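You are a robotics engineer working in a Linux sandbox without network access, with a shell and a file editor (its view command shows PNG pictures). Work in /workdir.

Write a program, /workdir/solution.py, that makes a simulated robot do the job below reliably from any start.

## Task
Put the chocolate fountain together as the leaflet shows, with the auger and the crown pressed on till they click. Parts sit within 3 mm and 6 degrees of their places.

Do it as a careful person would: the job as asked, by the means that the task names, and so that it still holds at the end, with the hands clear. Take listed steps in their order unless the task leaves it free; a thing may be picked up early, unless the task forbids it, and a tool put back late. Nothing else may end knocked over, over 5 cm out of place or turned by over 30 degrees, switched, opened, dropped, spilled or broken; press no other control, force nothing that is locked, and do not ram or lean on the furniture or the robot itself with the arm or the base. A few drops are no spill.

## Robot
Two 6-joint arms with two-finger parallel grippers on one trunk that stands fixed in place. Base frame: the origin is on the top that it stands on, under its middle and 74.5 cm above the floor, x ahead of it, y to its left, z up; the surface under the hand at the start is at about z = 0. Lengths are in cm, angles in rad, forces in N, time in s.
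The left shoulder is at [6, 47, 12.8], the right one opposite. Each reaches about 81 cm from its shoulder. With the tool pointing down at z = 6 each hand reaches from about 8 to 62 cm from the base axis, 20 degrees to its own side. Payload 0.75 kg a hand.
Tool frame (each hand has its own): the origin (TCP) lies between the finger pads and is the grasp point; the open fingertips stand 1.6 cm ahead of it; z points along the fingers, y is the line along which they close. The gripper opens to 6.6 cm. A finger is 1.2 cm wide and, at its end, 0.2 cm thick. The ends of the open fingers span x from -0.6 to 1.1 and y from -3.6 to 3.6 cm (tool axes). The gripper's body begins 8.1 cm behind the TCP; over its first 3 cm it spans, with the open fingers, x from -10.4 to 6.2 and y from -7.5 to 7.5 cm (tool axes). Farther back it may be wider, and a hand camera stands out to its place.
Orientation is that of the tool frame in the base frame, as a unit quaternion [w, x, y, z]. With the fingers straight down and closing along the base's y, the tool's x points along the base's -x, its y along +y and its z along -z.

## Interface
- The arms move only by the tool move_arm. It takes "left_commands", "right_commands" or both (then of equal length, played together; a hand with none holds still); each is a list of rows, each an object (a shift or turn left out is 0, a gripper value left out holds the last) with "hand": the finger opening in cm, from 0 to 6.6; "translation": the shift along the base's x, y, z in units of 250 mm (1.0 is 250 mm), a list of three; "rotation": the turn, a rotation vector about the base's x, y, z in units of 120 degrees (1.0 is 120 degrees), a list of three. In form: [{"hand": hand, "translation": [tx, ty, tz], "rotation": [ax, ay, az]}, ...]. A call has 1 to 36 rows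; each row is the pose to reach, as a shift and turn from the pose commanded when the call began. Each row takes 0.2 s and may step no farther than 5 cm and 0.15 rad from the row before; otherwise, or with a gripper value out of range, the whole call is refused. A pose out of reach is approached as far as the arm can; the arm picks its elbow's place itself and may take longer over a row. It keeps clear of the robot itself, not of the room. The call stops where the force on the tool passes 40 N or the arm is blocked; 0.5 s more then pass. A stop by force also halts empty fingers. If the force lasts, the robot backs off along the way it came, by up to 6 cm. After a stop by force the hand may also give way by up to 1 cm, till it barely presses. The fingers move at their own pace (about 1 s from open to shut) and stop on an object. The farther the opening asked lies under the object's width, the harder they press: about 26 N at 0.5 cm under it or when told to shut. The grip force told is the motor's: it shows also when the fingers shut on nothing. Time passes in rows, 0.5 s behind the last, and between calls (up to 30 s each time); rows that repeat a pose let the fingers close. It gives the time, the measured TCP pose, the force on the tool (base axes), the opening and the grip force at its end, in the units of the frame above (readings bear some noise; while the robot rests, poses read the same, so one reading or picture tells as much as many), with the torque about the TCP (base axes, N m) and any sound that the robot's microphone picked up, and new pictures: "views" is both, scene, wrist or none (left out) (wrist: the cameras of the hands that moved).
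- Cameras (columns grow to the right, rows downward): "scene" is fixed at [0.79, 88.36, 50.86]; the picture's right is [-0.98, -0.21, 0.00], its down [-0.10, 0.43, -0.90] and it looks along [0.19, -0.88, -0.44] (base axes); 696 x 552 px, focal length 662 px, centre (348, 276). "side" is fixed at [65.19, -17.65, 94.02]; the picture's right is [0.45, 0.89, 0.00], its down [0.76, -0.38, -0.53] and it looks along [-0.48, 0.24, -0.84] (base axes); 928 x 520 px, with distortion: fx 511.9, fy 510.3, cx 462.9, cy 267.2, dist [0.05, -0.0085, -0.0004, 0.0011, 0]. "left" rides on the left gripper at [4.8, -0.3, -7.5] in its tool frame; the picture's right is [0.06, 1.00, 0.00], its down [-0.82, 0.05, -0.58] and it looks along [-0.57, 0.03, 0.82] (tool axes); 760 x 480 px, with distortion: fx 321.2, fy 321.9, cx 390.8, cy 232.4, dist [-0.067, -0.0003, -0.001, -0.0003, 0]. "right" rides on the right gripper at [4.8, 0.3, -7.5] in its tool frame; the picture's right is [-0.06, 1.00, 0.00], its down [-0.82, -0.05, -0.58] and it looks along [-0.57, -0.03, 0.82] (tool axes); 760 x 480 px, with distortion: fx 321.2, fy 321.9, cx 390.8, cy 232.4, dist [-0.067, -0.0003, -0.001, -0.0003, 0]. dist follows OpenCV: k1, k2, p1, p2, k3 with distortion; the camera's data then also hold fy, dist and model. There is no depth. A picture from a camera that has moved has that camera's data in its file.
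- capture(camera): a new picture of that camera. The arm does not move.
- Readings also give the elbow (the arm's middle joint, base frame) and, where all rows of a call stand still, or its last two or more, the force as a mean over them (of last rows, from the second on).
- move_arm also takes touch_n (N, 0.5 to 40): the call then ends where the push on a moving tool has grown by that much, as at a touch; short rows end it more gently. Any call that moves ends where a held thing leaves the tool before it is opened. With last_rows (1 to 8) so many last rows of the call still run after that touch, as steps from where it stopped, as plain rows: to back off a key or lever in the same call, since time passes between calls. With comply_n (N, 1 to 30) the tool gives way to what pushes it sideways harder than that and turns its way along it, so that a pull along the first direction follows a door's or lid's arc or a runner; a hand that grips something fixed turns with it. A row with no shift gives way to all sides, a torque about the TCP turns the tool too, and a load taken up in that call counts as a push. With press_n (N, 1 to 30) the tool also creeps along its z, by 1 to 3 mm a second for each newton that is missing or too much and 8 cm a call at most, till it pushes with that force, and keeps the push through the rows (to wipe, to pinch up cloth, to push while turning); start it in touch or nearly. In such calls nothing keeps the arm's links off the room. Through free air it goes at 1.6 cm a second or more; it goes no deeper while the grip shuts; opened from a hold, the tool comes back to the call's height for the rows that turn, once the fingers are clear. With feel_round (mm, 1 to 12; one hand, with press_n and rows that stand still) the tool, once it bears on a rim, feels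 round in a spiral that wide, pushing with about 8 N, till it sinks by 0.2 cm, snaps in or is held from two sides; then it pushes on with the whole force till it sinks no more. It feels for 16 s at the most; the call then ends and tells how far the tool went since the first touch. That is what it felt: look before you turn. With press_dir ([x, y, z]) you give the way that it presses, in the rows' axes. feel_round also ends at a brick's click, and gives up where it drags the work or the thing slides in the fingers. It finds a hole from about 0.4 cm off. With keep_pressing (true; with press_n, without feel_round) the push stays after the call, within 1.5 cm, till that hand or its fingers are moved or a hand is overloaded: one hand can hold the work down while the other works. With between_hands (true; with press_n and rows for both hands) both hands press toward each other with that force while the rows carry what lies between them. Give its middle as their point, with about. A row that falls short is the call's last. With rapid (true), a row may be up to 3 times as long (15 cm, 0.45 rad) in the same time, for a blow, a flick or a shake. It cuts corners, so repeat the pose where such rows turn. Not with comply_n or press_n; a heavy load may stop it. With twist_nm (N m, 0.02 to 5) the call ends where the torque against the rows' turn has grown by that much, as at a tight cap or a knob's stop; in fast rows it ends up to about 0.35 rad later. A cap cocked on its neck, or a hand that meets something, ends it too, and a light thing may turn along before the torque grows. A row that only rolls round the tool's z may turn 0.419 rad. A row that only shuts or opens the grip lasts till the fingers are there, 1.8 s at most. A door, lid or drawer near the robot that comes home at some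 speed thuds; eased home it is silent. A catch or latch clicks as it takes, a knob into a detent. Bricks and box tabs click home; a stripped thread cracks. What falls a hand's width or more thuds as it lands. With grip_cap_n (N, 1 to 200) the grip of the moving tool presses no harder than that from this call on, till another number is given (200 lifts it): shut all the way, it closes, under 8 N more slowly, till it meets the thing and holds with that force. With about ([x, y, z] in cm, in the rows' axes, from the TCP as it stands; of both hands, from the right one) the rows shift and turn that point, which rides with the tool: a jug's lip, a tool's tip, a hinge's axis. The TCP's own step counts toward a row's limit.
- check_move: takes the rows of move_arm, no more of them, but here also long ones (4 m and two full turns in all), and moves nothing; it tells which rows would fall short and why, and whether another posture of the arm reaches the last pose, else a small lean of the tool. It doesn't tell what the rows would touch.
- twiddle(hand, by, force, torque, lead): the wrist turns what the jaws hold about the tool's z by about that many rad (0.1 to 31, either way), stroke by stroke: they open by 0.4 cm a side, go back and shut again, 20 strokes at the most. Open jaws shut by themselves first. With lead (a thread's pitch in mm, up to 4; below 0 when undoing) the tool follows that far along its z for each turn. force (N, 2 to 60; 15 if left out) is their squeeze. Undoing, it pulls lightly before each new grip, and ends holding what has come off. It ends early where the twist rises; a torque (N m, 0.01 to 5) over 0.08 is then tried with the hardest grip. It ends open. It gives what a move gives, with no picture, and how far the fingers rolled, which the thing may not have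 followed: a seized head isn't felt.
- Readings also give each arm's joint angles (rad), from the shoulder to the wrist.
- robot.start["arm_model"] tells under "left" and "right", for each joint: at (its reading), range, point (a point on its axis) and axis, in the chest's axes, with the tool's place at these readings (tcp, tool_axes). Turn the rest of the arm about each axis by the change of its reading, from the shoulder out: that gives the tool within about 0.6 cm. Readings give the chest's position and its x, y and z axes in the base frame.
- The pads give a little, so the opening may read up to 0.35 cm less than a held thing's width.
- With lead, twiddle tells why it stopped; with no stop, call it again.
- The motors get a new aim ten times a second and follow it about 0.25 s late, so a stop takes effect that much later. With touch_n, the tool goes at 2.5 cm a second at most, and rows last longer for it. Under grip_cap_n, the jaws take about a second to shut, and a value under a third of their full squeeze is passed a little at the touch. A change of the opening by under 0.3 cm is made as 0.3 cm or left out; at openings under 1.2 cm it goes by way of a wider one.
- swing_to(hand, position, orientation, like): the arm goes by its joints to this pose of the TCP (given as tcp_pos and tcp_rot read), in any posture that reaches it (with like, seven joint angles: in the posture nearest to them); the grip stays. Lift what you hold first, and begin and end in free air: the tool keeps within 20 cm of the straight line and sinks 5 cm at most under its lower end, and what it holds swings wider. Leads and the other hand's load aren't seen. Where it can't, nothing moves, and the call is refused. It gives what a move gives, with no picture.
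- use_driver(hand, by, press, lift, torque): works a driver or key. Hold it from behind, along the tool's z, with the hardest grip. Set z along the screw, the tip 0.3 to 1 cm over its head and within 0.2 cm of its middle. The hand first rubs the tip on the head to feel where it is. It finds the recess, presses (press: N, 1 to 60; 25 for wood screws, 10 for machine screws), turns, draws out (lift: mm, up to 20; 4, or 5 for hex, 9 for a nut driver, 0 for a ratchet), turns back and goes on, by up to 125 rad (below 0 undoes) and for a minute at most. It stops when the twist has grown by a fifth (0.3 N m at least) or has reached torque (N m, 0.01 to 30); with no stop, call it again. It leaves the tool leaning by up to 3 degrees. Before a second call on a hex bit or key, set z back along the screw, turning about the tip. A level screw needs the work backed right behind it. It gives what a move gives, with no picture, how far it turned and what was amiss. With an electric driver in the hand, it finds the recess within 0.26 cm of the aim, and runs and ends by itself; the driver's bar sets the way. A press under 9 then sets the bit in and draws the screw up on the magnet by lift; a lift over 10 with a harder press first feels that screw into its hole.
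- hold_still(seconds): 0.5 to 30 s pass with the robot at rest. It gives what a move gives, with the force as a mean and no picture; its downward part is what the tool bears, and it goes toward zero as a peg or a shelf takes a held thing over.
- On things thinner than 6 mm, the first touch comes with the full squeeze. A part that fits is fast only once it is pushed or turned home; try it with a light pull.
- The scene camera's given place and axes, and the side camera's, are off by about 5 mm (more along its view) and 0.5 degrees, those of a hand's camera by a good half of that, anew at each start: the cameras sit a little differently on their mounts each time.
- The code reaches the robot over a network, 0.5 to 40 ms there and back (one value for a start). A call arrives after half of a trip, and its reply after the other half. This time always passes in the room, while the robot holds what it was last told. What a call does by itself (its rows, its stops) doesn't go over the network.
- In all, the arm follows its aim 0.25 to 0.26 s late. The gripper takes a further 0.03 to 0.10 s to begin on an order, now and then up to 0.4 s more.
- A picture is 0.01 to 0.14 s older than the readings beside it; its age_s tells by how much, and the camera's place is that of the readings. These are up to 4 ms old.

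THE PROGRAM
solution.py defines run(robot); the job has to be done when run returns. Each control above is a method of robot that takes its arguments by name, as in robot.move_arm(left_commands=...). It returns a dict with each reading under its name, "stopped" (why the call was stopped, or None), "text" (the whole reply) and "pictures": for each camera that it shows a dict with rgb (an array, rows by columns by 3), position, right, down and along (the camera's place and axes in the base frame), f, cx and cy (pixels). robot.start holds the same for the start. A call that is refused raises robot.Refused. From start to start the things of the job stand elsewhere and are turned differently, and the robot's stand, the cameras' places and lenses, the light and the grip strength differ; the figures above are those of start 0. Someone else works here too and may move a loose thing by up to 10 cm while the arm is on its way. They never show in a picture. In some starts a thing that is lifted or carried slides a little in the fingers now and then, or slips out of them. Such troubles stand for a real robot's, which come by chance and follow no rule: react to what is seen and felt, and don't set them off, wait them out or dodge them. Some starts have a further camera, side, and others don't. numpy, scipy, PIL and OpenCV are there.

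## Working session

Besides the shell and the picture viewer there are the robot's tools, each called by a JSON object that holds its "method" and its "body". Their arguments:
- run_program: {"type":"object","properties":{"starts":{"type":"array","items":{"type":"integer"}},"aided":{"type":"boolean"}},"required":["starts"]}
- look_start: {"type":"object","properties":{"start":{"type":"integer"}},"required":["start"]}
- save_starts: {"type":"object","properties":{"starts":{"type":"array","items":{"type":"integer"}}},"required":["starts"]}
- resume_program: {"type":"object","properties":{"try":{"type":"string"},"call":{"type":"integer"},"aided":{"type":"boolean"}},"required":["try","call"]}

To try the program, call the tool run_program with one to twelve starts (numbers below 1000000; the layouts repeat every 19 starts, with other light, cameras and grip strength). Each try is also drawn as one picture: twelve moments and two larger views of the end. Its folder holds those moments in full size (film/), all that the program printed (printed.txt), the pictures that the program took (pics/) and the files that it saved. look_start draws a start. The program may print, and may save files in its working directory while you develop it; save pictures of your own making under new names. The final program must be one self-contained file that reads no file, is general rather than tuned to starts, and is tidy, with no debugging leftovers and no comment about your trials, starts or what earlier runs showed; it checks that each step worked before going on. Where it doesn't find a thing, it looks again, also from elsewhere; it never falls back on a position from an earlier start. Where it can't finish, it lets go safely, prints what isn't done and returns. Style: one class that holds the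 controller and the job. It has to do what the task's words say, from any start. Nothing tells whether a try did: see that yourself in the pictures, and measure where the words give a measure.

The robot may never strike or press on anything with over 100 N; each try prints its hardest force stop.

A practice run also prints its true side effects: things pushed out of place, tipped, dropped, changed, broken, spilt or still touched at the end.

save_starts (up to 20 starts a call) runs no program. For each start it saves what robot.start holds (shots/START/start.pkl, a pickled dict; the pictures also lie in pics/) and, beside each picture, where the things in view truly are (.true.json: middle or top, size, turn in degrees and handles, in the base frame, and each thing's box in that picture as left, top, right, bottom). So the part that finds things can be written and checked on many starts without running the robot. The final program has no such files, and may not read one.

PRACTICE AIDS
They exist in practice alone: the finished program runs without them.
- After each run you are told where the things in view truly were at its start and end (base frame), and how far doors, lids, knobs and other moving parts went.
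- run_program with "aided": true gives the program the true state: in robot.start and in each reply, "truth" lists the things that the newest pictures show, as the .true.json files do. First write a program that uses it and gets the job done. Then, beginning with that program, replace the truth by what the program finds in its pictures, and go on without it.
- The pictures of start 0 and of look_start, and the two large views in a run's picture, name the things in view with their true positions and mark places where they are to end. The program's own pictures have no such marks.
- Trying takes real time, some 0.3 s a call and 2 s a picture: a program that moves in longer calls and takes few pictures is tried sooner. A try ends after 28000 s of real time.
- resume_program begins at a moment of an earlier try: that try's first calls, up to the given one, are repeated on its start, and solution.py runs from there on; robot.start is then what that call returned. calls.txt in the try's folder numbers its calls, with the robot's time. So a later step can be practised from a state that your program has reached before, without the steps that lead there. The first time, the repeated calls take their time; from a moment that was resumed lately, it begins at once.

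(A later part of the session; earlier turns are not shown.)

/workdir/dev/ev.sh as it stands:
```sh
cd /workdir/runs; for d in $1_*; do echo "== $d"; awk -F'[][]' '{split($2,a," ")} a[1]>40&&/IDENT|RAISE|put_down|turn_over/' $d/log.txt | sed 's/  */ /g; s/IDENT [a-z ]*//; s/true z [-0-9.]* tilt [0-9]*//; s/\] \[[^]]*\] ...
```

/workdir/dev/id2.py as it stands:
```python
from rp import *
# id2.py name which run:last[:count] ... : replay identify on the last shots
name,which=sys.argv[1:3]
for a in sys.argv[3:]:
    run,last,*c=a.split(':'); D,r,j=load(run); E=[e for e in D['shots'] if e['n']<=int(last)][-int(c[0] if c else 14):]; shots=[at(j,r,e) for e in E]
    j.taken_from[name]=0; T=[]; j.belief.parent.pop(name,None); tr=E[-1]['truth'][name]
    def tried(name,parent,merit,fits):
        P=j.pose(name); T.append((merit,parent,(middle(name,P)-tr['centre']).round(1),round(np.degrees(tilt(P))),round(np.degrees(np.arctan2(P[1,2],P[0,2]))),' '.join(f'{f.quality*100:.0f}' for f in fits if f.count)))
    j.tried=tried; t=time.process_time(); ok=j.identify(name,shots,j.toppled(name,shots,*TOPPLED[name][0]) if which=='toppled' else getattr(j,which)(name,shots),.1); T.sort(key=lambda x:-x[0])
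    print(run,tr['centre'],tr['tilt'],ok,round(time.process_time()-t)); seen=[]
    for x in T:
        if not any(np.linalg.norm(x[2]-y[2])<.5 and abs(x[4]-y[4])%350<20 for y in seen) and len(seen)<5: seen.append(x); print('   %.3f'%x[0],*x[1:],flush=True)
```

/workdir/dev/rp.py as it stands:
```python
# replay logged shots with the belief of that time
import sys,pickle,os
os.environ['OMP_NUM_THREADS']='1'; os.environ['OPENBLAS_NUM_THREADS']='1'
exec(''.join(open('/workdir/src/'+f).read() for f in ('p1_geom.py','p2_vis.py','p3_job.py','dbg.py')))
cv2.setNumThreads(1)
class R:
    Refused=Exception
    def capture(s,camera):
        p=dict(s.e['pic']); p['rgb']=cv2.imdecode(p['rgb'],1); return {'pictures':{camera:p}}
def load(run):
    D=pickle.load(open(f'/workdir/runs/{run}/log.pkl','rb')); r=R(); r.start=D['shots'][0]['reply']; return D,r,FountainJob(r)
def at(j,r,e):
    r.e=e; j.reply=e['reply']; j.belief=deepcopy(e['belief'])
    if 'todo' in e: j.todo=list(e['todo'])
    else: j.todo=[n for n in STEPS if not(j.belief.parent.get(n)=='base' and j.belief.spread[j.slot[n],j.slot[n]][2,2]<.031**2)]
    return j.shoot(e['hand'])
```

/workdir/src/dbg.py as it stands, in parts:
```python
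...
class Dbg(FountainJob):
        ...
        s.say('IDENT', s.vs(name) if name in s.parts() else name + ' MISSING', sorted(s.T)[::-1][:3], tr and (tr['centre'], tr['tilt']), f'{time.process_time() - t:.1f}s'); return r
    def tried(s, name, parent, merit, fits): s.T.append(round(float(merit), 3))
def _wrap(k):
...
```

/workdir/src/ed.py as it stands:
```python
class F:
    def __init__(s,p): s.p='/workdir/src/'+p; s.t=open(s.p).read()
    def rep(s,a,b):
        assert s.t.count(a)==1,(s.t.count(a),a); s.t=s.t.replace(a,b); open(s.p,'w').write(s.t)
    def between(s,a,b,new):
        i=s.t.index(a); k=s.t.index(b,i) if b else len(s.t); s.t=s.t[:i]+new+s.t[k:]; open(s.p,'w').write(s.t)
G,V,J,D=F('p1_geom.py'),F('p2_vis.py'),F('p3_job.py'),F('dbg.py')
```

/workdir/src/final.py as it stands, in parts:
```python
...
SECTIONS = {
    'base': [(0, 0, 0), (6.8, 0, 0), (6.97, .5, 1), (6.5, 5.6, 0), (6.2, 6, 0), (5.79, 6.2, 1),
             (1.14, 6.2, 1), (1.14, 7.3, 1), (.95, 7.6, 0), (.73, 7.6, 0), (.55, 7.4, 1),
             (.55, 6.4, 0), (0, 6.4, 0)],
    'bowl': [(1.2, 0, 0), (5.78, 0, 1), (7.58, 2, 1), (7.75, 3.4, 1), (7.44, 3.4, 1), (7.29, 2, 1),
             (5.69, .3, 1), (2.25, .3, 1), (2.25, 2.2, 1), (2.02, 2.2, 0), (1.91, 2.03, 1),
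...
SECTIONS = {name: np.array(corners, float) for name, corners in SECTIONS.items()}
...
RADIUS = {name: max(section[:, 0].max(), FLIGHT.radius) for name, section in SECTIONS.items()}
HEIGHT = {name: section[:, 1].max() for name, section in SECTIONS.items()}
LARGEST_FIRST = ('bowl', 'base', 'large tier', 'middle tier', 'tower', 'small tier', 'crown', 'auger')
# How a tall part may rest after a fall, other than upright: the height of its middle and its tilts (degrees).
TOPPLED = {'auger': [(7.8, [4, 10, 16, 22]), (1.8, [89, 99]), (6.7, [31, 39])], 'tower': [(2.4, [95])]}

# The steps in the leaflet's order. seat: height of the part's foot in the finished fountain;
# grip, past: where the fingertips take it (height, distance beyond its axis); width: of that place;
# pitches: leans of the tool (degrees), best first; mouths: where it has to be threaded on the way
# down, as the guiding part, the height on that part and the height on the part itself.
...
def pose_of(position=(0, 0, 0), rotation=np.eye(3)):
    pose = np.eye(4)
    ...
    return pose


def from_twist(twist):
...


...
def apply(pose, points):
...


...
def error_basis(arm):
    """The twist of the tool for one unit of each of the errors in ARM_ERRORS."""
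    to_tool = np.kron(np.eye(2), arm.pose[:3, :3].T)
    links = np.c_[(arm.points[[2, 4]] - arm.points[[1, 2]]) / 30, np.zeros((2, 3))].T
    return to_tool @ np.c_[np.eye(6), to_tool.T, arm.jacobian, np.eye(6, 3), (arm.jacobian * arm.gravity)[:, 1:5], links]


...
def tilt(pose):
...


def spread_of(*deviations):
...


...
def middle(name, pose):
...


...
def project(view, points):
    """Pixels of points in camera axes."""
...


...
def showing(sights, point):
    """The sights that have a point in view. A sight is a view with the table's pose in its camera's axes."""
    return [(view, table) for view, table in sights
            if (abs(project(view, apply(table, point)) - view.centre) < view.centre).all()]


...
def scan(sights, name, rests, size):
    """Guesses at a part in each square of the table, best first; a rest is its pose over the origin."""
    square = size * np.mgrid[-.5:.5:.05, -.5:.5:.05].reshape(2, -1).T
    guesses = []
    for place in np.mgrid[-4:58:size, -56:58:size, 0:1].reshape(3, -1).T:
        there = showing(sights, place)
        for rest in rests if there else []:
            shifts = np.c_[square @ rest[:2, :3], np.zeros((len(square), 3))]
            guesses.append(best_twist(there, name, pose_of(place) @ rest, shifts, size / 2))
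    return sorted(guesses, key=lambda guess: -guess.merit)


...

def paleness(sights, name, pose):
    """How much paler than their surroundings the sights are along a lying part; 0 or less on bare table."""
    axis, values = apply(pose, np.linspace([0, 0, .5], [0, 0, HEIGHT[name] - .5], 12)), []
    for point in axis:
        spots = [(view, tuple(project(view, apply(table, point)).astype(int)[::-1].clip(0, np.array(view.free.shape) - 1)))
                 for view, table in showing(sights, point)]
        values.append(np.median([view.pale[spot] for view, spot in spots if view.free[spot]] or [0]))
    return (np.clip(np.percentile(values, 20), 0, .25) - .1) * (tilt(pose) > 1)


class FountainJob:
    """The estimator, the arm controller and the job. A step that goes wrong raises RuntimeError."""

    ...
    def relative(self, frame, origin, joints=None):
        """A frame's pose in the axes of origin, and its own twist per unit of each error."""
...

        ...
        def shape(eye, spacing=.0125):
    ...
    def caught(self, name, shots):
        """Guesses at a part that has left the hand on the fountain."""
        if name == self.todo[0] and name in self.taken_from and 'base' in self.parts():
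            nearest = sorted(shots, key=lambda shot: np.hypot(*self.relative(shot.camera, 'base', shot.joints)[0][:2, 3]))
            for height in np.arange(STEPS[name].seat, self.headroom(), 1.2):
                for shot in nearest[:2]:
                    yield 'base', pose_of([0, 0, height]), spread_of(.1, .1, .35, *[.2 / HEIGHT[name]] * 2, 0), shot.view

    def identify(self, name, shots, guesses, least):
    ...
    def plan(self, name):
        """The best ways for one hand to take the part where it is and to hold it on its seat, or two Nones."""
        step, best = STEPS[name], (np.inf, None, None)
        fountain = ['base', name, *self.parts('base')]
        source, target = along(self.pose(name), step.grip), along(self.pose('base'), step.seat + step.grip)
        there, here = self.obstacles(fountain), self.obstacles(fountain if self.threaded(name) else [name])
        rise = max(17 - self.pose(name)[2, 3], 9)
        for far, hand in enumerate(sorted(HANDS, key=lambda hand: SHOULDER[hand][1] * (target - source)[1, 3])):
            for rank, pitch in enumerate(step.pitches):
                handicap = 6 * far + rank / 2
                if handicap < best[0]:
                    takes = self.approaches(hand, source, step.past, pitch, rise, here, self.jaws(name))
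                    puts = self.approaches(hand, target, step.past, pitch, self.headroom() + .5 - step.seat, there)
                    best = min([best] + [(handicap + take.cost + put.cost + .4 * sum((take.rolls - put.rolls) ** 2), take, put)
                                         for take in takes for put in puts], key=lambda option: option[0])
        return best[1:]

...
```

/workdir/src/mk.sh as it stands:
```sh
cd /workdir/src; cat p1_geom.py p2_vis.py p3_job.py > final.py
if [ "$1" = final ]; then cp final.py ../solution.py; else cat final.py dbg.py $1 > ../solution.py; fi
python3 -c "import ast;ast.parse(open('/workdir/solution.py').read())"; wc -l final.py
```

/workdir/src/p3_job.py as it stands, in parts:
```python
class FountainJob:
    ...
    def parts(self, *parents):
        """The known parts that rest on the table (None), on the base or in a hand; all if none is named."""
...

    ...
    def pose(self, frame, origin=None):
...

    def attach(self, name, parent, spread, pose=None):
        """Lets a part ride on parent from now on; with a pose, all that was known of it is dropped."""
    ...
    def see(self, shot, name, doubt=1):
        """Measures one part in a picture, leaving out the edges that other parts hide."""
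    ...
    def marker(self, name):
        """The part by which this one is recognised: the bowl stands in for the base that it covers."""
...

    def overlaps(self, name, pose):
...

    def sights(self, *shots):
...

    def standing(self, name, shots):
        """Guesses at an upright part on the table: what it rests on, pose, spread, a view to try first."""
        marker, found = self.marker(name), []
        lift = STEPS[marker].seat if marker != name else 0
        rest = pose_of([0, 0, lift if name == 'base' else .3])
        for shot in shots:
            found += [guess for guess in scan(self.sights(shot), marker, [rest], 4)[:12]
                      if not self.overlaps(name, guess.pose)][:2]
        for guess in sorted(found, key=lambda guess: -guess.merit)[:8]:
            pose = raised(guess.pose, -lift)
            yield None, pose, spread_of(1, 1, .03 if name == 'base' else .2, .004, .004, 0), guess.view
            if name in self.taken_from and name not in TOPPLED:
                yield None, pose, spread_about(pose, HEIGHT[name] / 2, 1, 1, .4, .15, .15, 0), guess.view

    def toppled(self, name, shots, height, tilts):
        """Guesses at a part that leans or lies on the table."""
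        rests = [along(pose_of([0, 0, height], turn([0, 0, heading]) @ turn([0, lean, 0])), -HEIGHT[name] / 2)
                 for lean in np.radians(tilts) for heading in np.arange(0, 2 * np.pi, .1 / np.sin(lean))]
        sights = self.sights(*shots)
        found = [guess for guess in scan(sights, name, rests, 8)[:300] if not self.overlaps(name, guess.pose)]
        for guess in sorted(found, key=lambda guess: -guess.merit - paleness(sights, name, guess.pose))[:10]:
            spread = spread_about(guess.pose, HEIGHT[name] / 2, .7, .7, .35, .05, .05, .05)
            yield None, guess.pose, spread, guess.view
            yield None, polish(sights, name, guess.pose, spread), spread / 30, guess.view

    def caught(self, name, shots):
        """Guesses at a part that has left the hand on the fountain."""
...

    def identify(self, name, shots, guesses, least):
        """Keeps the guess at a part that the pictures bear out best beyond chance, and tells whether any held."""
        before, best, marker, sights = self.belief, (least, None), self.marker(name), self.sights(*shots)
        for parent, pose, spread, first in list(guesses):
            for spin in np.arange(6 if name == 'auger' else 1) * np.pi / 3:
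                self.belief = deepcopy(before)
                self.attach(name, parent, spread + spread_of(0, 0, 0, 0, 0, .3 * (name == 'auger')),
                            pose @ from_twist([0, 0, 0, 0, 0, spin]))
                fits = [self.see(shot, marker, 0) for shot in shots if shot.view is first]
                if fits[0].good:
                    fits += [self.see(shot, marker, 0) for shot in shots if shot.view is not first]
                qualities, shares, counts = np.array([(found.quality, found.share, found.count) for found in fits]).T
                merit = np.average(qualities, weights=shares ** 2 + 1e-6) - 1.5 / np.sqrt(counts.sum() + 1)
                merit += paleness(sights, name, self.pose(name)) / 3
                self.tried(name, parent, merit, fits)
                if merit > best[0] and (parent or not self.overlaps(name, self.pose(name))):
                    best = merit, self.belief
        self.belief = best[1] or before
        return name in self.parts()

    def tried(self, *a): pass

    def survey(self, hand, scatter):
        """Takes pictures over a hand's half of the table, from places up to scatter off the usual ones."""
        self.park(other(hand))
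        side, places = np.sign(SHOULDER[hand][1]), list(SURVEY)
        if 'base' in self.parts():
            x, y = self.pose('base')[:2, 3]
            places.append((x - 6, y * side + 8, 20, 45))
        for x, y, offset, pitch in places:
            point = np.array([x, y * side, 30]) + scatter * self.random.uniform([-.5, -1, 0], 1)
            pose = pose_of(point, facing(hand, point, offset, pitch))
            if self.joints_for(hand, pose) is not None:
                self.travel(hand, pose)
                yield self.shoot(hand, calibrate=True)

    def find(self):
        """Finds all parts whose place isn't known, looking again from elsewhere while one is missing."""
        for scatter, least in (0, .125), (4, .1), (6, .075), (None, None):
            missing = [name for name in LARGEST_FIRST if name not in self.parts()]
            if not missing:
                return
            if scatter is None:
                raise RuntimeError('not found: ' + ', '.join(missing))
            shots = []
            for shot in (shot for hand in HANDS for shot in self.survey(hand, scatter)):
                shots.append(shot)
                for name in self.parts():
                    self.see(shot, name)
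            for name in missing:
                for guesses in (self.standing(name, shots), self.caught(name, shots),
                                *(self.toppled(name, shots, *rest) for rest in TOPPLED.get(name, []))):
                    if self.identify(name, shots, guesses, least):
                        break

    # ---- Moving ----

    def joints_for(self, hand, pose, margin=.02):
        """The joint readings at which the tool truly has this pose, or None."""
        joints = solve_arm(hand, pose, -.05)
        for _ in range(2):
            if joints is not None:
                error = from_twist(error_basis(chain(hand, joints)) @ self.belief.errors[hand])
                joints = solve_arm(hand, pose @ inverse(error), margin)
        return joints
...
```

```bash
cd /workdir; sh dev/ev.sh 024 | cut -c1-150 | awk '/^==/{n=0} {n++; if(n<=17) print}'; cd runs/024_start14; grep -n -A14 "DROP" log.txt | sed 's/  */ /g' | cut -c1-170 | head -40
```

```text
== 024_start0
128 tilt [-0.1 0. ] ERR [-0.24 -0.42 0.11]  [0.233, 0.231, 0.229] ([12.8, 28.4, 6.6], 0) 6.4s
188 tilt [0. 0.] ERR [-0.28 -0.39 0.15]  [0.219, 0.219, 0.218] ([12.8, 28.5, 6.6], 0) 5.4s
289 RAISE pick the large tier has moved
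428 tilt [ 0.3 -0.6] ERR [-0.33 -0.25 -0.02]  [0.257, 0.257, 0.255] ([24.9, -14.0, 1.7], 0) 8.2s
517 tilt [ 0. -0.] ERR [-0.41 -0.25 -0.11]  [0.292, 0.292, 0.292] ([40.2, -24.5, 1.8], 0) 6.4s
579 tilt [ 0.4 -0. ] ERR [-0.39 -0.38 -0.14]  [0.282, 0.281, 0.281] ([39.5, -27.9, 1.8], 0) 5.2s
643 tilt [0. 0.] ERR [-0.44 -0.33 -0.17]  [0.28, 0.28, 0.28] ([37.0, -29.0, 1.8], 0) 5.0s
== 024_start14
122 MISSING [0.043, -0.011, -0.029] ([17.4, 38.8, 7.0], 29) 53.9s
152 MISSING [-0.018, -0.024, -0.044] ([17.4, 38.8, 7.0], 29) 54.9s
182 MISSING [0.001, -0.013, -0.021] ([17.4, 38.8, 7.0], 29) 52.7s
182 RAISE fit_part not found: tower
216 MISSING [0.046, -0.018, -0.02] ([17.5, 38.8, 7.0], 29) 53.4s
246 MISSING [0.052, 0.018, 0.013] ([17.5, 38.8, 7.0], 30) 51.8s
276 MISSING [0.0, 0.0, -0.001] ([17.5, 38.8, 7.0], 30) 41.9s
276 RAISE fit_part not found: tower
310 MISSING [-0.002, -0.011, -0.017] ([17.5, 38.8, 7.0], 30) 41.1s
340 MISSING [0.008, -0.01, -0.036] ([17.5, 38.8, 7.0], 30) 44.7s
370 MISSING [-0.003, -0.006, -0.019] ([17.5, 38.7, 6.9], 30) 48.6s
370 RAISE fit_part not found: tower
404 MISSING [0.008, -0.013, -0.024] ([17.5, 38.7, 6.9], 30) 48.0s
434 MISSING [0.011, -0.034, -0.037] ([17.5, 38.7, 6.9], 30) 47.1s
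464 MISSING [0.027, -0.002, -0.009] ([17.5, 38.7, 6.9], 31) 47.9s
464 RAISE fit_part not found: tower
== 024_start5
120 MISSING [0.116, 0.105, 0.104] ([2.8, 23.1, 2.1], 95) 55.1s
150 tilt [-47.2 -32.3] ERR [ 0.54 0.24 -0.06]  [0.117, 0.063, -0.005] ([2.8, 23.1, 2.1], 95) 57.5s
222 tilt [0. 0.1] ERR [ 0.84 -0.22 0.04]  [0.23, 0.223, 0.222] ([12.5, 30.0, 6.6], 0) 5.0s
472 tilt [ 1.4 -0.6] ERR [ 0.27 -0.19 -0.04]  [0.253, 0.25, 0.25] ([23.7, -12.4, 1.7], 0) 6.4s
554 tilt [-0.5 0.1] ERR [ 0.08 -0.37 0.08]  [0.281, 0.281, 0.281] ([38.4, -27.2, 1.8], 0) 4.8s
647 tilt [-21.5 -0.6] [0.148, 0.139, 0.137] ([34.4, -27.4, 8.8], 0) 6.5s
653 RAISE pick the crown is not seen where it should be
690 tilt [-17.7 6.4] [0.125, 0.121, 0.117] ([34.4, -27.4, 8.8], 0) 4.8s
696 RAISE pick the crown is not seen where it should be
763 tilt [-10.7 8.3] [0.127, 0.123, 0.104] ([34.4, -27.4, 8.8], 0) 5.2s
770 RAISE pick the crown is not seen where it should be
837 tilt [-11. 15.6] [0.142, 0.112, 0.108] ([34.4, -27.4, 8.8], 0) 5.4s
844 RAISE pick the crown is not seen where it should be
881 tilt [-11.1 6. ] [0.133, 0.131, 0.117] ([34.4, -27.4, 8.8], 0) 5.0s
888 RAISE pick the crown is not seen where it should be
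== 024_start7
118 tilt [ 0.1 -0.1] ERR [-0.04 0.22 0.1 ]  [0.187, 0.186, 0.186] ([7.5, 24.5, 6.6], 0) 5.2s
180 tilt [ 0.1 -0.2] ERR [0.06 0.42 0.19]  [0.197, 0.192, 0.18] ([7.5, 24.1, 6.6], 0) 5.4s
293 RAISE press the auger did not click home
470 tilt [0.6 1.4] ERR [-0.47 -0.2 -0.61]  [0.234, 0.23, 0.229] ([22.0, -19.9, 1.7], 0) 6.9s
560 tilt [-10.2 9.8] ERR [20.48 10.23 -1.13]  [0.175, 0.174, 0.169] ([35.9, -31.9, 2.7], 67) 4.0s
567 RAISE pick the crown is not seen where it should be
605 tilt [-10.4 2. ] ERR [22.37 10.56 -0.82]  [0.158, 0.106, 0.057] ([35.9, -31.9, 2.7], 67) 3.5s
617 RAISE pick the crown is not seen where it should be
715 RAISE fit_part not found: crown
809 tilt [0. 0.] ERR [ 2.1 43.9 -1.05]  [0.1, 0.047, 0.023] ([35.9, -31.9, 2.7], 67) 4.8s
817 RAISE pick the crown is not seen where it should be
915 tilt [-0.1 -0. ] ERR [-2.78 29.56 18.69]  [0.085, 0.084, 0.08] ([35.9, -31.9, 2.7], 67) 0.2s
933 RAISE pick the crown is not seen where it should be
== 024_start9
116 tilt [0. 0.] ERR [-0.33 0.01 -0.14]  [0.233, 0.233, 0.231] ([21.4, 41.1, 7.0], 0) 4.7s
182 tilt [ -5.7 -56.9] ERR [-0.56 0.26 0.01]  [0.141, 0.139, 0.138] ([21.1, 31.7, 2.5], 95) 59.0s
198 RAISE carry the tower is not seen where it should be
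198 >> put_down tower
239 tilt [ -9.9 -56.3] ERR [-0.42 0.24 0.04]  [0.149, 0.141, 0.128] ([21.9, 32.0, 2.5], 95) 51.6s
250 >> put_down tower
293 RAISE pick the auger is not seen where it should be
329 tilt [ 13.1 -10.1] ERR [-0.28 0.2 0.07]  [0.226, 0.225, 0.224] ([25.4, 23.1, 7.8], 17) 50.0s
507 tilt [ 0.1 -0. ] ERR [-0.2 0.17 0.01]  [0.268, 0.267, 0.266] ([22.5, -9.4, 1.7], 0) 6.5s
618 tilt [-13.8 6.5] ERR [ 9.46 16.31 -0.53]  [0.116, 0.11, 0.104] ([41.4, -18.1, 2.7], 67) 5.9s
625 RAISE pick the crown is not seen where it should be
693 tilt [-3. -2.8] ERR [ 9.68 17.45 -1.07]  [0.111, 0.108, 0.09] ([41.4, -18.1, 2.7], 67) 5.2s
698 RAISE pick the crown is not seen where it should be
764 tilt [-13.3 14.3] ERR [10.55 16.22 -0.83]  [0.102, 0.101, 0.087] ([41.4, -18.1, 2.7], 67) 5.1s
771 RAISE pick the crown is not seen where it should be
839 tilt [-6.8 10.6] ERR [10.77 15.51 -1.02]  [0.108, 0.106, 0.102] ([41.4, -18.1, 2.7], 67) 5.9s
173:[84 191.8] DROP 10.75728136278586
174-[85 193.8] TEXT heard: thud
175-[85 193.8] >> recover
176-[86 195.1] grip l 6.6 6.59 0.1
177-[88 207.2] mv l 55 [31.96 35.25 32.02] off [-0.02 0.02 0. ] dq [ 3. -0. -0. -3. 1. -1.] F [-3. 2. -4.] w 6.59 0.0
178-[90 208.8] grip r 6.6 6.59 0.1
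179-[92 222.1] mv r 61 [ 32.08 -35.25 31.94] off [ 0.07 0.01 -0.06] dq [-2. 3. -0. 1. -1. -4.] F [-2. -2. -5.] w 6.59 0.0
180-[93 222.8] >> fit_part tower
181-[93 222.8] >> survey left 0
182-[94 225.1] mv l 9 [35.03 40.97 29.78] off [ 0.03 -0.03 -0.22] dq [ 5. 2. 4. -9. -4. 8.] F [-1. -0. 3.] w 6.59 0.1
183-[95 225.1] fit l left q 0.54 sh 1.00 n 160 [ 0. -0. -0. 0.03 -0. -0.02] 
184-[95 225.1] fit l bowl q 0.37 sh 0.09 n 30 [ 0.16 0.12 -0.11 0.1 0.02 0.14] 
185-[96 228.6] mv l 14 [34.06 24.01 30.06] off [0.05 0. 0.07] dq [ 1. 1. -3. -0. 2. -0.] F [-4. 4. -6.] w 6.59 0.0
186-[97 228.6] fit l left q 0.51 sh 1.00 n 160 [ 0. 0. -0. 0.01 0.03 -0.01] 
187-[97 228.6] fit l bowl q 0.39 sh 0.72 n 342 [ 0.08 -0.02 -0.05 0.06 0.07 0.04] 
```

View /workdir/runs/024_start14/film.png

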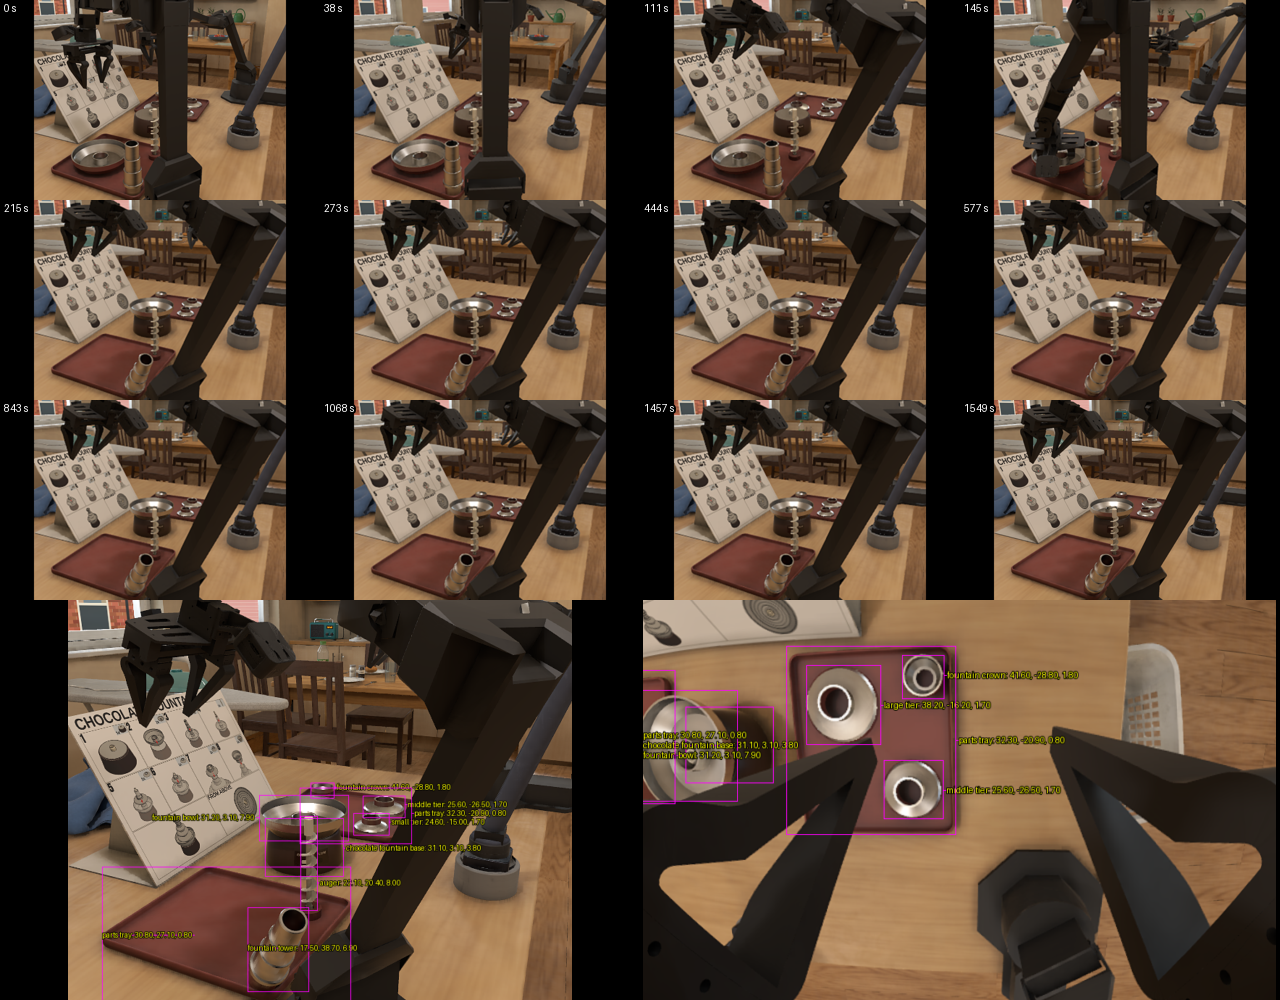

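```bash
cd /workdir/src; python3 - <<'E'
from ed import *
G.between("# How a tall part may rest","\n\n# The steps in","""FLAT = [name for name in SECTIONS if HEIGHT[name] <= RADIUS[name]]
# How a part may rest after a fall, other than upright: the height of its middle and its tilts (degrees).
TOPPLED = {'auger': [(7.8, [4, 10, 16, 22]), (1.8, [89, 99]), (6.7, [31, 39])],
           'tower': [(2.4, [95]), (6.9, [20, 28, 36])], 'crown': [(2.6, [67])]}""")
J.rep("if name in self.taken_from and name not in TOPPLED:","if name in self.taken_from and name in FLAT:")
J.rep("""                merit += paleness(sights, name, self.pose(name)) / 3
""","""                place = self.pose(name)
                merit += -min(.4 * tilt(place), .09) if name in FLAT else paleness(sights, name, place) / 3
""")
J.rep("(parent or not self.overlaps(name, self.pose(name)))","(parent or not self.overlaps(name, place))")
E
cd ../dev; sed -i "s/\*TOPPLED\[name\]\[0\]) if which=='toppled'/*TOPPLED[name][int(which[7:] or 0)]) if which[:7]=='toppled'/" id2.py
(timeout 570 python3 id2.py crown toppled 024_start7:560 024_start7:605 024_start9:588 023_start11:519 024_start5:647 > /tmp/a.txt 2>&1 & timeout 200 python3 id2.py tower toppled1 024_start14:122 > /tmp/b.txt 2>&1;  timeout 300 python3 id2.py crown standing 024_start7:560 024_start7:605 024_start9:588 023_start11:519 024_start5:647 023_start5:619 >> /tmp/b.txt 2>&1; wait); cat /tmp/a.txt /tmp/b.txt | awk '/^0/{n=0} {n++; if(n<=3) print}' | cut -c1-130
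```

```text
024_start7 [35.9, -31.9, 2.7] 67 True 31
   0.130 None [-0.4 -0.3 -0.3] 67 169 28 24 25 26 31 31
   0.043 None [-16.8   8.4  -0.3] 73 -176 39 23 23 6 9 18 16 14 15 22
024_start7 [35.9, -31.9, 2.7] 67 True 32
   0.132 None [-0.3 -0.3 -0.2] 67 169 30 27 24 27 29 30
   0.046 None [-15.6  48.4  -0.4] 79 179 17 7 22 21 23 19 8 23 29 20 16
024_start9 [41.4, -18.1, 2.7] 67 False 31
   0.091 None [-0.3  0.2  0.1] 67 39 28 34 28 26 21 21 22
   0.043 None [-21.3   8.2   0. ] 70 180 36 34 12 12 8 10 8 21 10 20
023_start11 [37.3, -23.2, 1.8] 180 False 30
   0.051 None [-18.6   5.    0.2] 71 -169 34 24 27 19 17 16 12 18 14 19
   0.049 None [-17.9  -0.4  -0.6] 76 -170 19 13 26 32 7 9 12 25 21 19
024_start5 [34.4, -27.4, 8.8] 0 False 32
   0.053 None [-38.6  66.7  -6.2] 67 89 37 9 33 6
   0.041 None [-13.3  45.1  -6.2] 68 179 38 19 28 22 13 12 9 22 8 10 8
024_start14 [17.4, 38.8, 7.0] 29 True 58
   0.160 None [-0.4  0.3 -0.2] 29 149 25 18 25 22 28 18 15
   0.126 None [ 30.9 -46.4  -0. ] 37 180 31 10 15 10 10 25
024_start7 [35.9, -31.9, 2.7] 67 True 5
   0.124 None [20.6 10.5 -1.1] 0 -40 24 7 21
   0.093 None [20.4 10.3 -1.1] 18 144 29 18 27
024_start7 [35.9, -31.9, 2.7] 67 True 4
   0.110 None [22.8 10.4 -1. ] 0 -107 23 19
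   0.101 None [23.  10.3 -1.1] 0 -27 21 20
024_start9 [41.4, -18.1, 2.7] 67 False 4
   0.090 None [ 9.2 15.2 -1. ] 0 137 19 15 16 4 18 11 17
   0.066 None [10.  16.6 -1.1] 0 -12 26 12 17 7 -0 8 13
023_start11 [37.3, -23.2, 1.8] 180 True 5
   0.122 None [-0.1 -0.1 -0.2] 0 159 21 16 15 14 17 19 11
   0.108 None [-0.1 -0.5 -0.3] 0 84 22 13 17 16 12 14
024_start5 [34.4, -27.4, 8.8] 0 True 6
   0.116 None [ 2.9  6.4 -7.2] 0 -147 19 6 18 22 17 18 14 14
   0.098 None [ 3.2  6.2 -7.3] 0 -174 17 17 17 13 15 15 15
023_start5 [36.6, -28.1, 2.4] 22 True 5
   0.226 None [ 0.5  0.  -0. ] 21 91 42 27 31 42 41 35
   0.189 None [ 0.5  0.4 -0.4] 0 141 23 22 33 24 19 21
```

```bash
cd /workdir/src; python3 - <<'E'
from ed import *
J.between("    def identify(self","    def survey(self",'''    def weigh(self, name, shots, guess, spin):
        """How well the pictures bear out a guess at a part, beyond chance, and the filter that would hold it."""
        (parent, pose, spread, first), marker = guess, self.marker(name)
        before, self.belief = self.belief, deepcopy(self.belief)
        self.attach(name, parent, spread + spread_of(0, 0, 0, 0, 0, .3 * (name == 'auger')),
                    pose @ from_twist([0, 0, 0, 0, 0, spin]))
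        fits = [self.see(shot, marker, 0) for shot in shots if shot.view is first]
        if fits[0].good:
            fits += [self.see(shot, marker, 0) for shot in shots if shot.view is not first]
        qualities, shares, counts = np.array([(found.quality, found.share, found.count) for found in fits]).T
        merit = np.average(qualities, weights=shares ** 2 + 1e-6) - 1.5 / np.sqrt(counts.sum() + 1)
        pose, belief, self.belief = self.pose(name), self.belief, before
        if name in FLAT:
            merit -= min(.3 * tilt(pose), .05)
        elif tilt(pose) > 1:
            merit += paleness(self.sights(*shots), name, pose) / 3
        return merit if parent or not self.overlaps(name, pose) else 0, belief

    def identify(self, name, shots, least):
        """Keeps the best guess at a part if its merit is over least; odd poses are tried only while in doubt."""
        best, spins = (least, self.belief), np.arange(6 if name == 'auger' else 1) * np.pi / 3
        for guesses in (self.standing(name, shots), self.caught(name, shots),
                        *(self.toppled(name, shots, *rest) for rest in TOPPLED.get(name, []))):
            if best[0] < .16:
                options = [self.weigh(name, shots, guess, spin) for guess in guesses for spin in spins]
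                best = max([best] + options, key=lambda option: option[0])
        self.belief = best[1]

''')
J.between("""                for guesses in (self.standing(name, shots), self.caught(name, shots),
                                *(""","\n    # ---- Moving","                self.identify(name, shots, least)\n")
V.rep("np.mgrid[-4:58:size","np.mgrid[-4:54:size")
D.rep("    def tried(s, name, parent, merit, fits): s.T.append(round(float(merit), 3))","""    def weigh(s, *a):
        r = super().weigh(*a); s.T.append(round(float(r[0]), 3)); return r""")
E
cd /workdir; python3 - <<'E'
import json,glob,collections
M=collections.defaultdict(list)
for f in glob.glob('shots/*/**/*.true.json',recursive=True):
    d=json.load(open(f)); d=d if isinstance(d,list) else next(v for v in d.values() if isinstance(v,list))
    for t in d:
        c=t.get('centre') or t.get('middle'); M[t['name']].append(c[:2])
import numpy as np
for k,v in M.items(): print(k,np.min(v,0),np.max(v,0))
E
cd dev; cat > id5.py <<'E'
from rp import *
# id5.py name:run:last ... : replay the whole identify
for a in sys.argv[1:]:
    name,run,last=a.split(':'); D,r,j=load(run); E=[e for e in D['shots'] if int(last)-31<e['n']<=int(last)][-14:]; shots=[at(j,r,e) for e in E]
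    j.taken_from[name]=0; T=[]; j.belief.parent.pop(name,None); tr=E[-1]['truth'][name]; w=j.weigh
    def weigh(*a):
        x=w(*a); T.append((x[0],np.linalg.norm(middle(name,x[1].local[name])-tr['centre'])<2)); return x
    j.weigh=weigh; t=time.process_time(); j.identify(name,shots,.125)
    print(a,len(shots),tr['centre'],tr['tilt'],'->',((middle(name,j.pose(name))-tr['centre']).round(1),round(np.degrees(tilt(j.pose(name))))) if name in j.parts() else None,'near %.3f far %.3f'%(max([0]+[m for m,k in T if k]),max([0]+[m for m,k in T if not k])),round(time.process_time()-t),flush=True)
E
sh ev.sh 022 | cut -c1-130 | grep -v RAISE | head -30
```

```text
chocolate fountain base [20.9 -7.9] [34.7  8.6]
fountain bowl [28.5 16.5] [37.5 36.3]
fountain tower [ 4.  22.5] [22.7 41.2]
large tier [ 30.3 -27.6] [ 38.4 -11. ]
middle tier [ 19.9 -38.6] [ 25.6 -21. ]
small tier [ 16.8 -27.2] [26.5 -9.4]
auger [16.6  7.6] [23.8 24.5]
fountain crown [ 33.1 -39. ] [ 42.6 -24. ]
parts tray [ 24.9 -32.6] [32.4 31.5]
leaflet [ 52.5 -16.2] [61.4  4.5]
herb garden tank [ 28.8 -26.4] [ 28.8 -26.4]
candle plinth [ 28.8 -13.9] [ 28.8 -13.9]
== 022_start1
152 tilt [-14.1 5.1] ERR [ 0.43 -0.06 -0.07]  [0.237, 0.237, 0.236] ([20.5, 11.8, 7.8], 15) 128.5s
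211 MISSING [0.038, 0.034, 0.031] ([22.3, 3.3, 6.8], 37) 106.3s
== 022_start12
150 tilt [-46.3 -33.7] ERR [0.13 0.05 0.17]  [0.105, 0.095, 0.046] ([2.1, 31.9, 1.1], 90) 117.1s
213 tilt [-5.5 22.6] ERR [ 0.14 -0.14 0.23]  [0.229, 0.228, 0.184] ([22.8, 22.4, 7.7], 25) 109.1s
276 tilt [-38.5 -41.9] ERR [0.12 0.06 0.02]  [0.148, 0.136, 0.133] ([23.5, 11.3, 2.0], 99) 97.8s
== 022_start17
156 tilt [-18.5 4.6] ERR [ 0.38 -0.47 -0.09]  [0.223, 0.221, 0.221] ([14.2, 15.8, 7.9], 20) 124.3s
221 MISSING [0.082, 0.079, 0.074] ([9.1, 26.9, 2.2], 102) 109.5s
== 022_start18
147 tilt [54.5 17.8] ERR [-0.54 -0.26 0.02]  [0.159, 0.159, 0.158] ([27.7, 22.9, 1.6], 90) 123.0s
210 tilt [ 0.2 -0.1] ERR [-0.48 -0.14 -0.22]  [0.2, 0.197, 0.195] ([18.3, 18.4, 9.2], 0) 11.8s
275 MISSING [0.043, 0.042, 0.041] ([-23.0, 29.4, -73.3], 90) 98.4s
== 022_start4
165 tilt [ 8.8 56.6] ERR [ 0.29 -0.04 0.02]  [0.151, 0.151, 0.151] ([24.8, 17.6, 1.8], 93) 122.8s
225 tilt [55.7 13.3] ERR [0.14 0.04 0.01]  [0.173, 0.169, 0.164] ([34.7, 11.9, 1.6], 90) 108.9s
234 >> put_down auger
290 tilt [46.9 32.9] ERR [ 0.39 0.05 -0.08]  [0.149, 0.149, 0.149] ([37.1, 16.5, 1.6], 90) 90.9s
333 tilt [46.6 33.4] ERR [ 0.22 -0.02 -0.05]  [0.16, 0.156, 0.153] ([36.7, 16.9, 1.6], 90) 103.6s
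373 tilt [43.2 37.6] ERR [ 0.27 0.1 -0.14]  [0.153, 0.152, 0.151] ([29.6, 21.3, 1.6], 90) 101.3s
421 tilt [44.3 36.3] ERR [ 0.19 0.01 -0.11]  [0.156, 0.154, 0.147] ([29.7, 21.1, 1.6], 90) 105.4s
== 022_start8
158 tilt [-0. 0.1] ERR [ 0.04 -0.25 -0.14]  [0.239, 0.239, 0.238] ([22.4, 7.7, 8.0], 0) 17.6s
219 tilt [-55.3 12.6] ERR [ 0.19 -0.36 0.06]  [0.139, 0.133, 0.13] ([14.0, 10.4, 2.0], 100) 109.6s
228 >> put_down auger
277 tilt [44.7 35.8] ERR [ 0.05 -0.21 0.04]  [0.15, 0.144, 0.137] ([35.4, 15.8, 1.5], 90) 105.0s
337 tilt [-32.6 -46.9] ERR [ 0.06 -0.15 -0. ]  [0.151, 0.15, 0.124] ([20.7, -2.9, 1.5], 94) 88.7s
```

```bash
cd /workdir/dev; (python3 id5.py crown:024_start7:560 crown:024_start9:588 crown:023_start11:519 crown:024_start5:647 crown:023_start5:619 tower:024_start14:122 tower:024_start5:120 tower:023_start9:116 auger:022_start17:221 > /tmp/a.txt 2>&1 & python3 id5.py auger:022_start1:152 auger:022_start12:150 auger:022_start4:165 auger:022_start8:219 auger:022_start18:275 > /tmp/b.txt 2>&1; wait); cat /tmp/a.txt /tmp/b.txt | sed 's/array//' | cut -c1-150
```

```text
Still running in the background as job /tmp/bash_jobs.1000/d69b9194c045 (pid 9576).
```

```bash
cat /tmp/bash_jobs.1000/d69b9194c045/stdout /tmp/bash_jobs.1000/d69b9194c045/stderr
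```

```text
crown:024_start7:560 14 [35.9, -31.9, 2.7] 67 -> (([-0.4, -0.3, -0.3]), 67) near 0.170 far 0.083 42
crown:024_start9:588 14 [41.4, -18.1, 2.7] 67 -> (([-0.3,  0.2,  0.1]), 67) near 0.131 far 0.090 42
crown:023_start11:519 14 [37.3, -23.2, 1.8] 180 -> None near 0.122 far 0.101 42
crown:024_start5:647 14 [34.4, -27.4, 8.8] 0 -> None near 0.000 far 0.116 45
crown:023_start5:619 14 [36.6, -28.1, 2.4] 22 -> (([ 0.5,  0. , -0. ]), 21) near 0.266 far 0.066 5
tower:024_start14:122 14 [17.4, 38.8, 7.0] 29 -> (([-0.4,  0.3, -0.2]), 29) near 0.160 far 0.126 117
tower:024_start5:120 14 [2.8, 23.1, 2.1] 95 -> None near 0.113 far 0.084 114
tower:023_start9:116 14 [20.7, 31.5, 2.5] 94 -> (([-0.4,  0.2, -0.1]), 96) near 0.142 far 0.100 116
auger:022_start17:221 14 [9.1, 26.9, 2.2] 102 -> (([ 0.5, -0.4, -0.1]), 102) near 0.154 far 0.057 190
auger:022_start1:152 14 [20.5, 11.8, 7.8] 15 -> (([ 0.4, -0. , -0.1]), 15) near 0.234 far 0.049 58
auger:022_start12:150 14 [2.1, 31.9, 1.1] 90 -> None near 0.108 far 0.066 181
auger:022_start4:165 14 [24.8, 17.6, 1.8] 93 -> (([0.3, 0.4, 0. ]), 93) near 0.210 far 0.144 144
auger:022_start8:219 14 [14.0, 10.4, 2.0] 100 -> (([-0. , -0.2, -0.1]), 100) near 0.174 far 0.041 132
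auger:022_start18:275 14 [-23.0, 29.4, -73.3] 90 -> None near 0.000 far 0.051 179
```

```bash
cd /workdir/src; sh mk.sh final; mkdir -p v5; cp p?_*.py v5/; cp final.py final_025.py; grep -n "tried\|truth\|open(\|pickle" ../solution.py; awk 'length>120{print FILENAME": "FNR": "length}' p?_*.py; python3 -m pyflakes ../solution.py 2>&1 | head
```

```text
1174 final.py
693:        """Keeps the best guess at a part if its merit is over least; odd poses are tried only while in doubt."""
p1_geom.py: 164: 121
p2_vis.py: 234: 123
p3_job.py: 210: 122
p3_job.py: 213: 121
p3_job.py: 499: 127
python3.13: No module named pyflakes
```

```bash
cd /workdir/src; python3 - <<'E'
from ed import *
G.rep("""    return to_tool @ np.c_[np.eye(6), to_tool.T, arm.jacobian, np.eye(6, 3), (arm.jacobian * arm.gravity)[:, 1:5], links]
""","""    sag = (arm.jacobian * arm.gravity)[:, 1:5]
    return to_tool @ np.c_[np.eye(6), to_tool.T, arm.jacobian, np.eye(6, 3), sag, links]
""")
V.between("def paleness(",None,'''def paleness(sights, name, pose):
    """How much paler than their surroundings the sights are along a lying part; below 0 on the bare table."""
    if tilt(pose) < 1 or name in FLAT:
        return 0
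    values = []
    for point in apply(pose, np.linspace([0, 0, .5], [0, 0, HEIGHT[name] - .5], 12)):
        spots = [(view, *project(view, apply(table, point)).astype(int)) for view, table in showing(sights, point)]
        values.append(np.median([view.pale[row, column] for view, column, row in spots if view.free[row, column]] or 0))
    return np.clip(np.percentile(values, 20), 0, .25) - .1


''')
V.rep("""    return [(view, table) for view, table in sights
            if (abs(project(view, apply(table, point)) - view.centre) < view.centre).all()]
""","""    return [(view, table) for view, table in sights
            if (abs(project(view, apply(table, point)) / view.free.shape[::-1] - .5) < .5).all()]
""")
J.rep("""        if name in FLAT:
            merit -= min(.3 * tilt(pose), .05)
        elif tilt(pose) > 1:
            merit += paleness(self.sights(*shots), name, pose) / 3
""","""        merit += paleness(self.sights(*shots), name, pose) / 3 - (name in FLAT) * min(.3 * tilt(pose), .05)
""")
J.rep("odd poses are tried only while in doubt","odd poses are weighed only while in doubt")
J.rep("""            nearest = sorted(shots, key=lambda shot: np.hypot(*self.relative(shot.camera, 'base', shot.joints)[0][:2, 3]))
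""","""            aside = [np.hypot(*self.relative(shot.camera, 'base', shot.joints)[0][:2, 3]) for shot in shots]
            spread = spread_of(.1, .1, .35, *[.2 / HEIGHT[name]] * 2, 0)
""")
J.rep("""                for shot in nearest[:2]:
                    yield 'base', pose_of([0, 0, height]), spread_of(.1, .1, .35, *[.2 / HEIGHT[name]] * 2, 0), shot.view
""","""                for index in np.argsort(aside)[:2]:
                    yield 'base', pose_of([0, 0, height]), spread, shots[index].view
""")
J.rep("""                    best = min([best] + [(handicap + take.cost + put.cost + .4 * sum((take.rolls - put.rolls) ** 2), take, put)
                                         for take in takes for put in puts], key=lambda option: option[0])
""","""                    options = [(handicap + take.cost + put.cost + .4 * sum((take.rolls - put.rolls) ** 2), take, put)
                               for take in takes for put in puts]
                    best = min([best] + options, key=lambda option: option[0])
""")
E
sh mk.sh final; cp p?_*.py v5/; cp final.py final_025.py; awk 'length>120{print FILENAME": "FNR": "length}' p?_*.py; cd ../dev; (python3 id5.py tower:023_start9:116 & python3 id5.py crown:024_start7:560; wait)
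```

```text
1175 final.py
crown:024_start7:560 14 [35.9, -31.9, 2.7] 67 -> None near 0.040 far 0.090 41
tower:023_start9:116 14 [20.7, 31.5, 2.5] 94 -> (array([-0.4,  0.2, -0.1]), 96) near 0.142 far 0.100 117
```

```bash
cd /workdir/src; python3 - <<'E'
from ed import *
J.rep("""        for guess in sorted(found, key=lambda guess: -guess.merit - paleness(sights, name, guess.pose))[:10]:
""","""        found.sort(key=lambda guess: -guess.merit - paleness(sights, name, guess.pose))
        distinct = [guess for rank, guess in enumerate(found)
                    if all(np.linalg.norm(guess.pose - better.pose) > 1 for better in found[:rank])]
        for guess in distinct[:12]:
""")
E
cd ../dev; (timeout 570 python3 id5.py crown:024_start7:560 crown:024_start7:605 crown:024_start9:588 tower:024_start14:122 tower:023_start9:116 tower:023_start0:179 > /tmp/a.txt 2>&1 & timeout 570 python3 id5.py auger:022_start1:152 auger:022_start12:213 auger:022_start17:156 auger:022_start4:165 auger:022_start8:219 > /tmp/b.txt 2>&1; wait); cat /tmp/a.txt /tmp/b.txt | sed 's/array//' | cut -c1-150
```

```text
crown:024_start7:560 14 [35.9, -31.9, 2.7] 67 -> (([-0.4, -0.3, -0.3]), 67) near 0.170 far 0.102 40
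crown:024_start7:605 14 [35.9, -31.9, 2.7] 67 -> (([-0.3, -0.3, -0.2]), 67) near 0.163 far 0.089 42
crown:024_start9:588 14 [41.4, -18.1, 2.7] 67 -> None near 0.089 far 0.102 41
tower:024_start14:122 14 [17.4, 38.8, 7.0] 29 -> (([-0.4,  0.3, -0.2]), 29) near 0.160 far 0.126 120
tower:023_start9:116 14 [20.7, 31.5, 2.5] 94 -> (([-0.4,  0.2, -0.1]), 96) near 0.142 far 0.100 116
tower:023_start0:179 14 [15.2, 18.3, 2.1] 95 -> (([-0.4, -0.2,  0.1]), 95) near 0.146 far 0.101 119
auger:022_start1:152 14 [20.5, 11.8, 7.8] 15 -> (([ 0.4, -0. , -0.1]), 15) near 0.234 far 0.049 60
auger:022_start12:213 14 [22.8, 22.4, 7.7] 25 -> (([ 0.1, -0.1,  0.2]), 24) near 0.227 far 0.038 51
auger:022_start17:156 14 [14.2, 15.8, 7.9] 20 -> (([ 0.4, -0.5, -0.1]), 20) near 0.217 far 0.051 51
auger:022_start4:165 14 [24.8, 17.6, 1.8] 93 -> (([0.3, 0.4, 0. ]), 93) near 0.210 far 0.144 143
auger:022_start8:219 14 [14.0, 10.4, 2.0] 100 -> (([-0. , -0.2, -0.1]), 100) near 0.174 far 0.101 136
```

```bash
cd /workdir/src; sh mk.sh final; cp p?_*.py v5/; cp final.py final_025.py; cmp final.py ../solution.py && echo clean
```

```text
1178 final.py
clean
```

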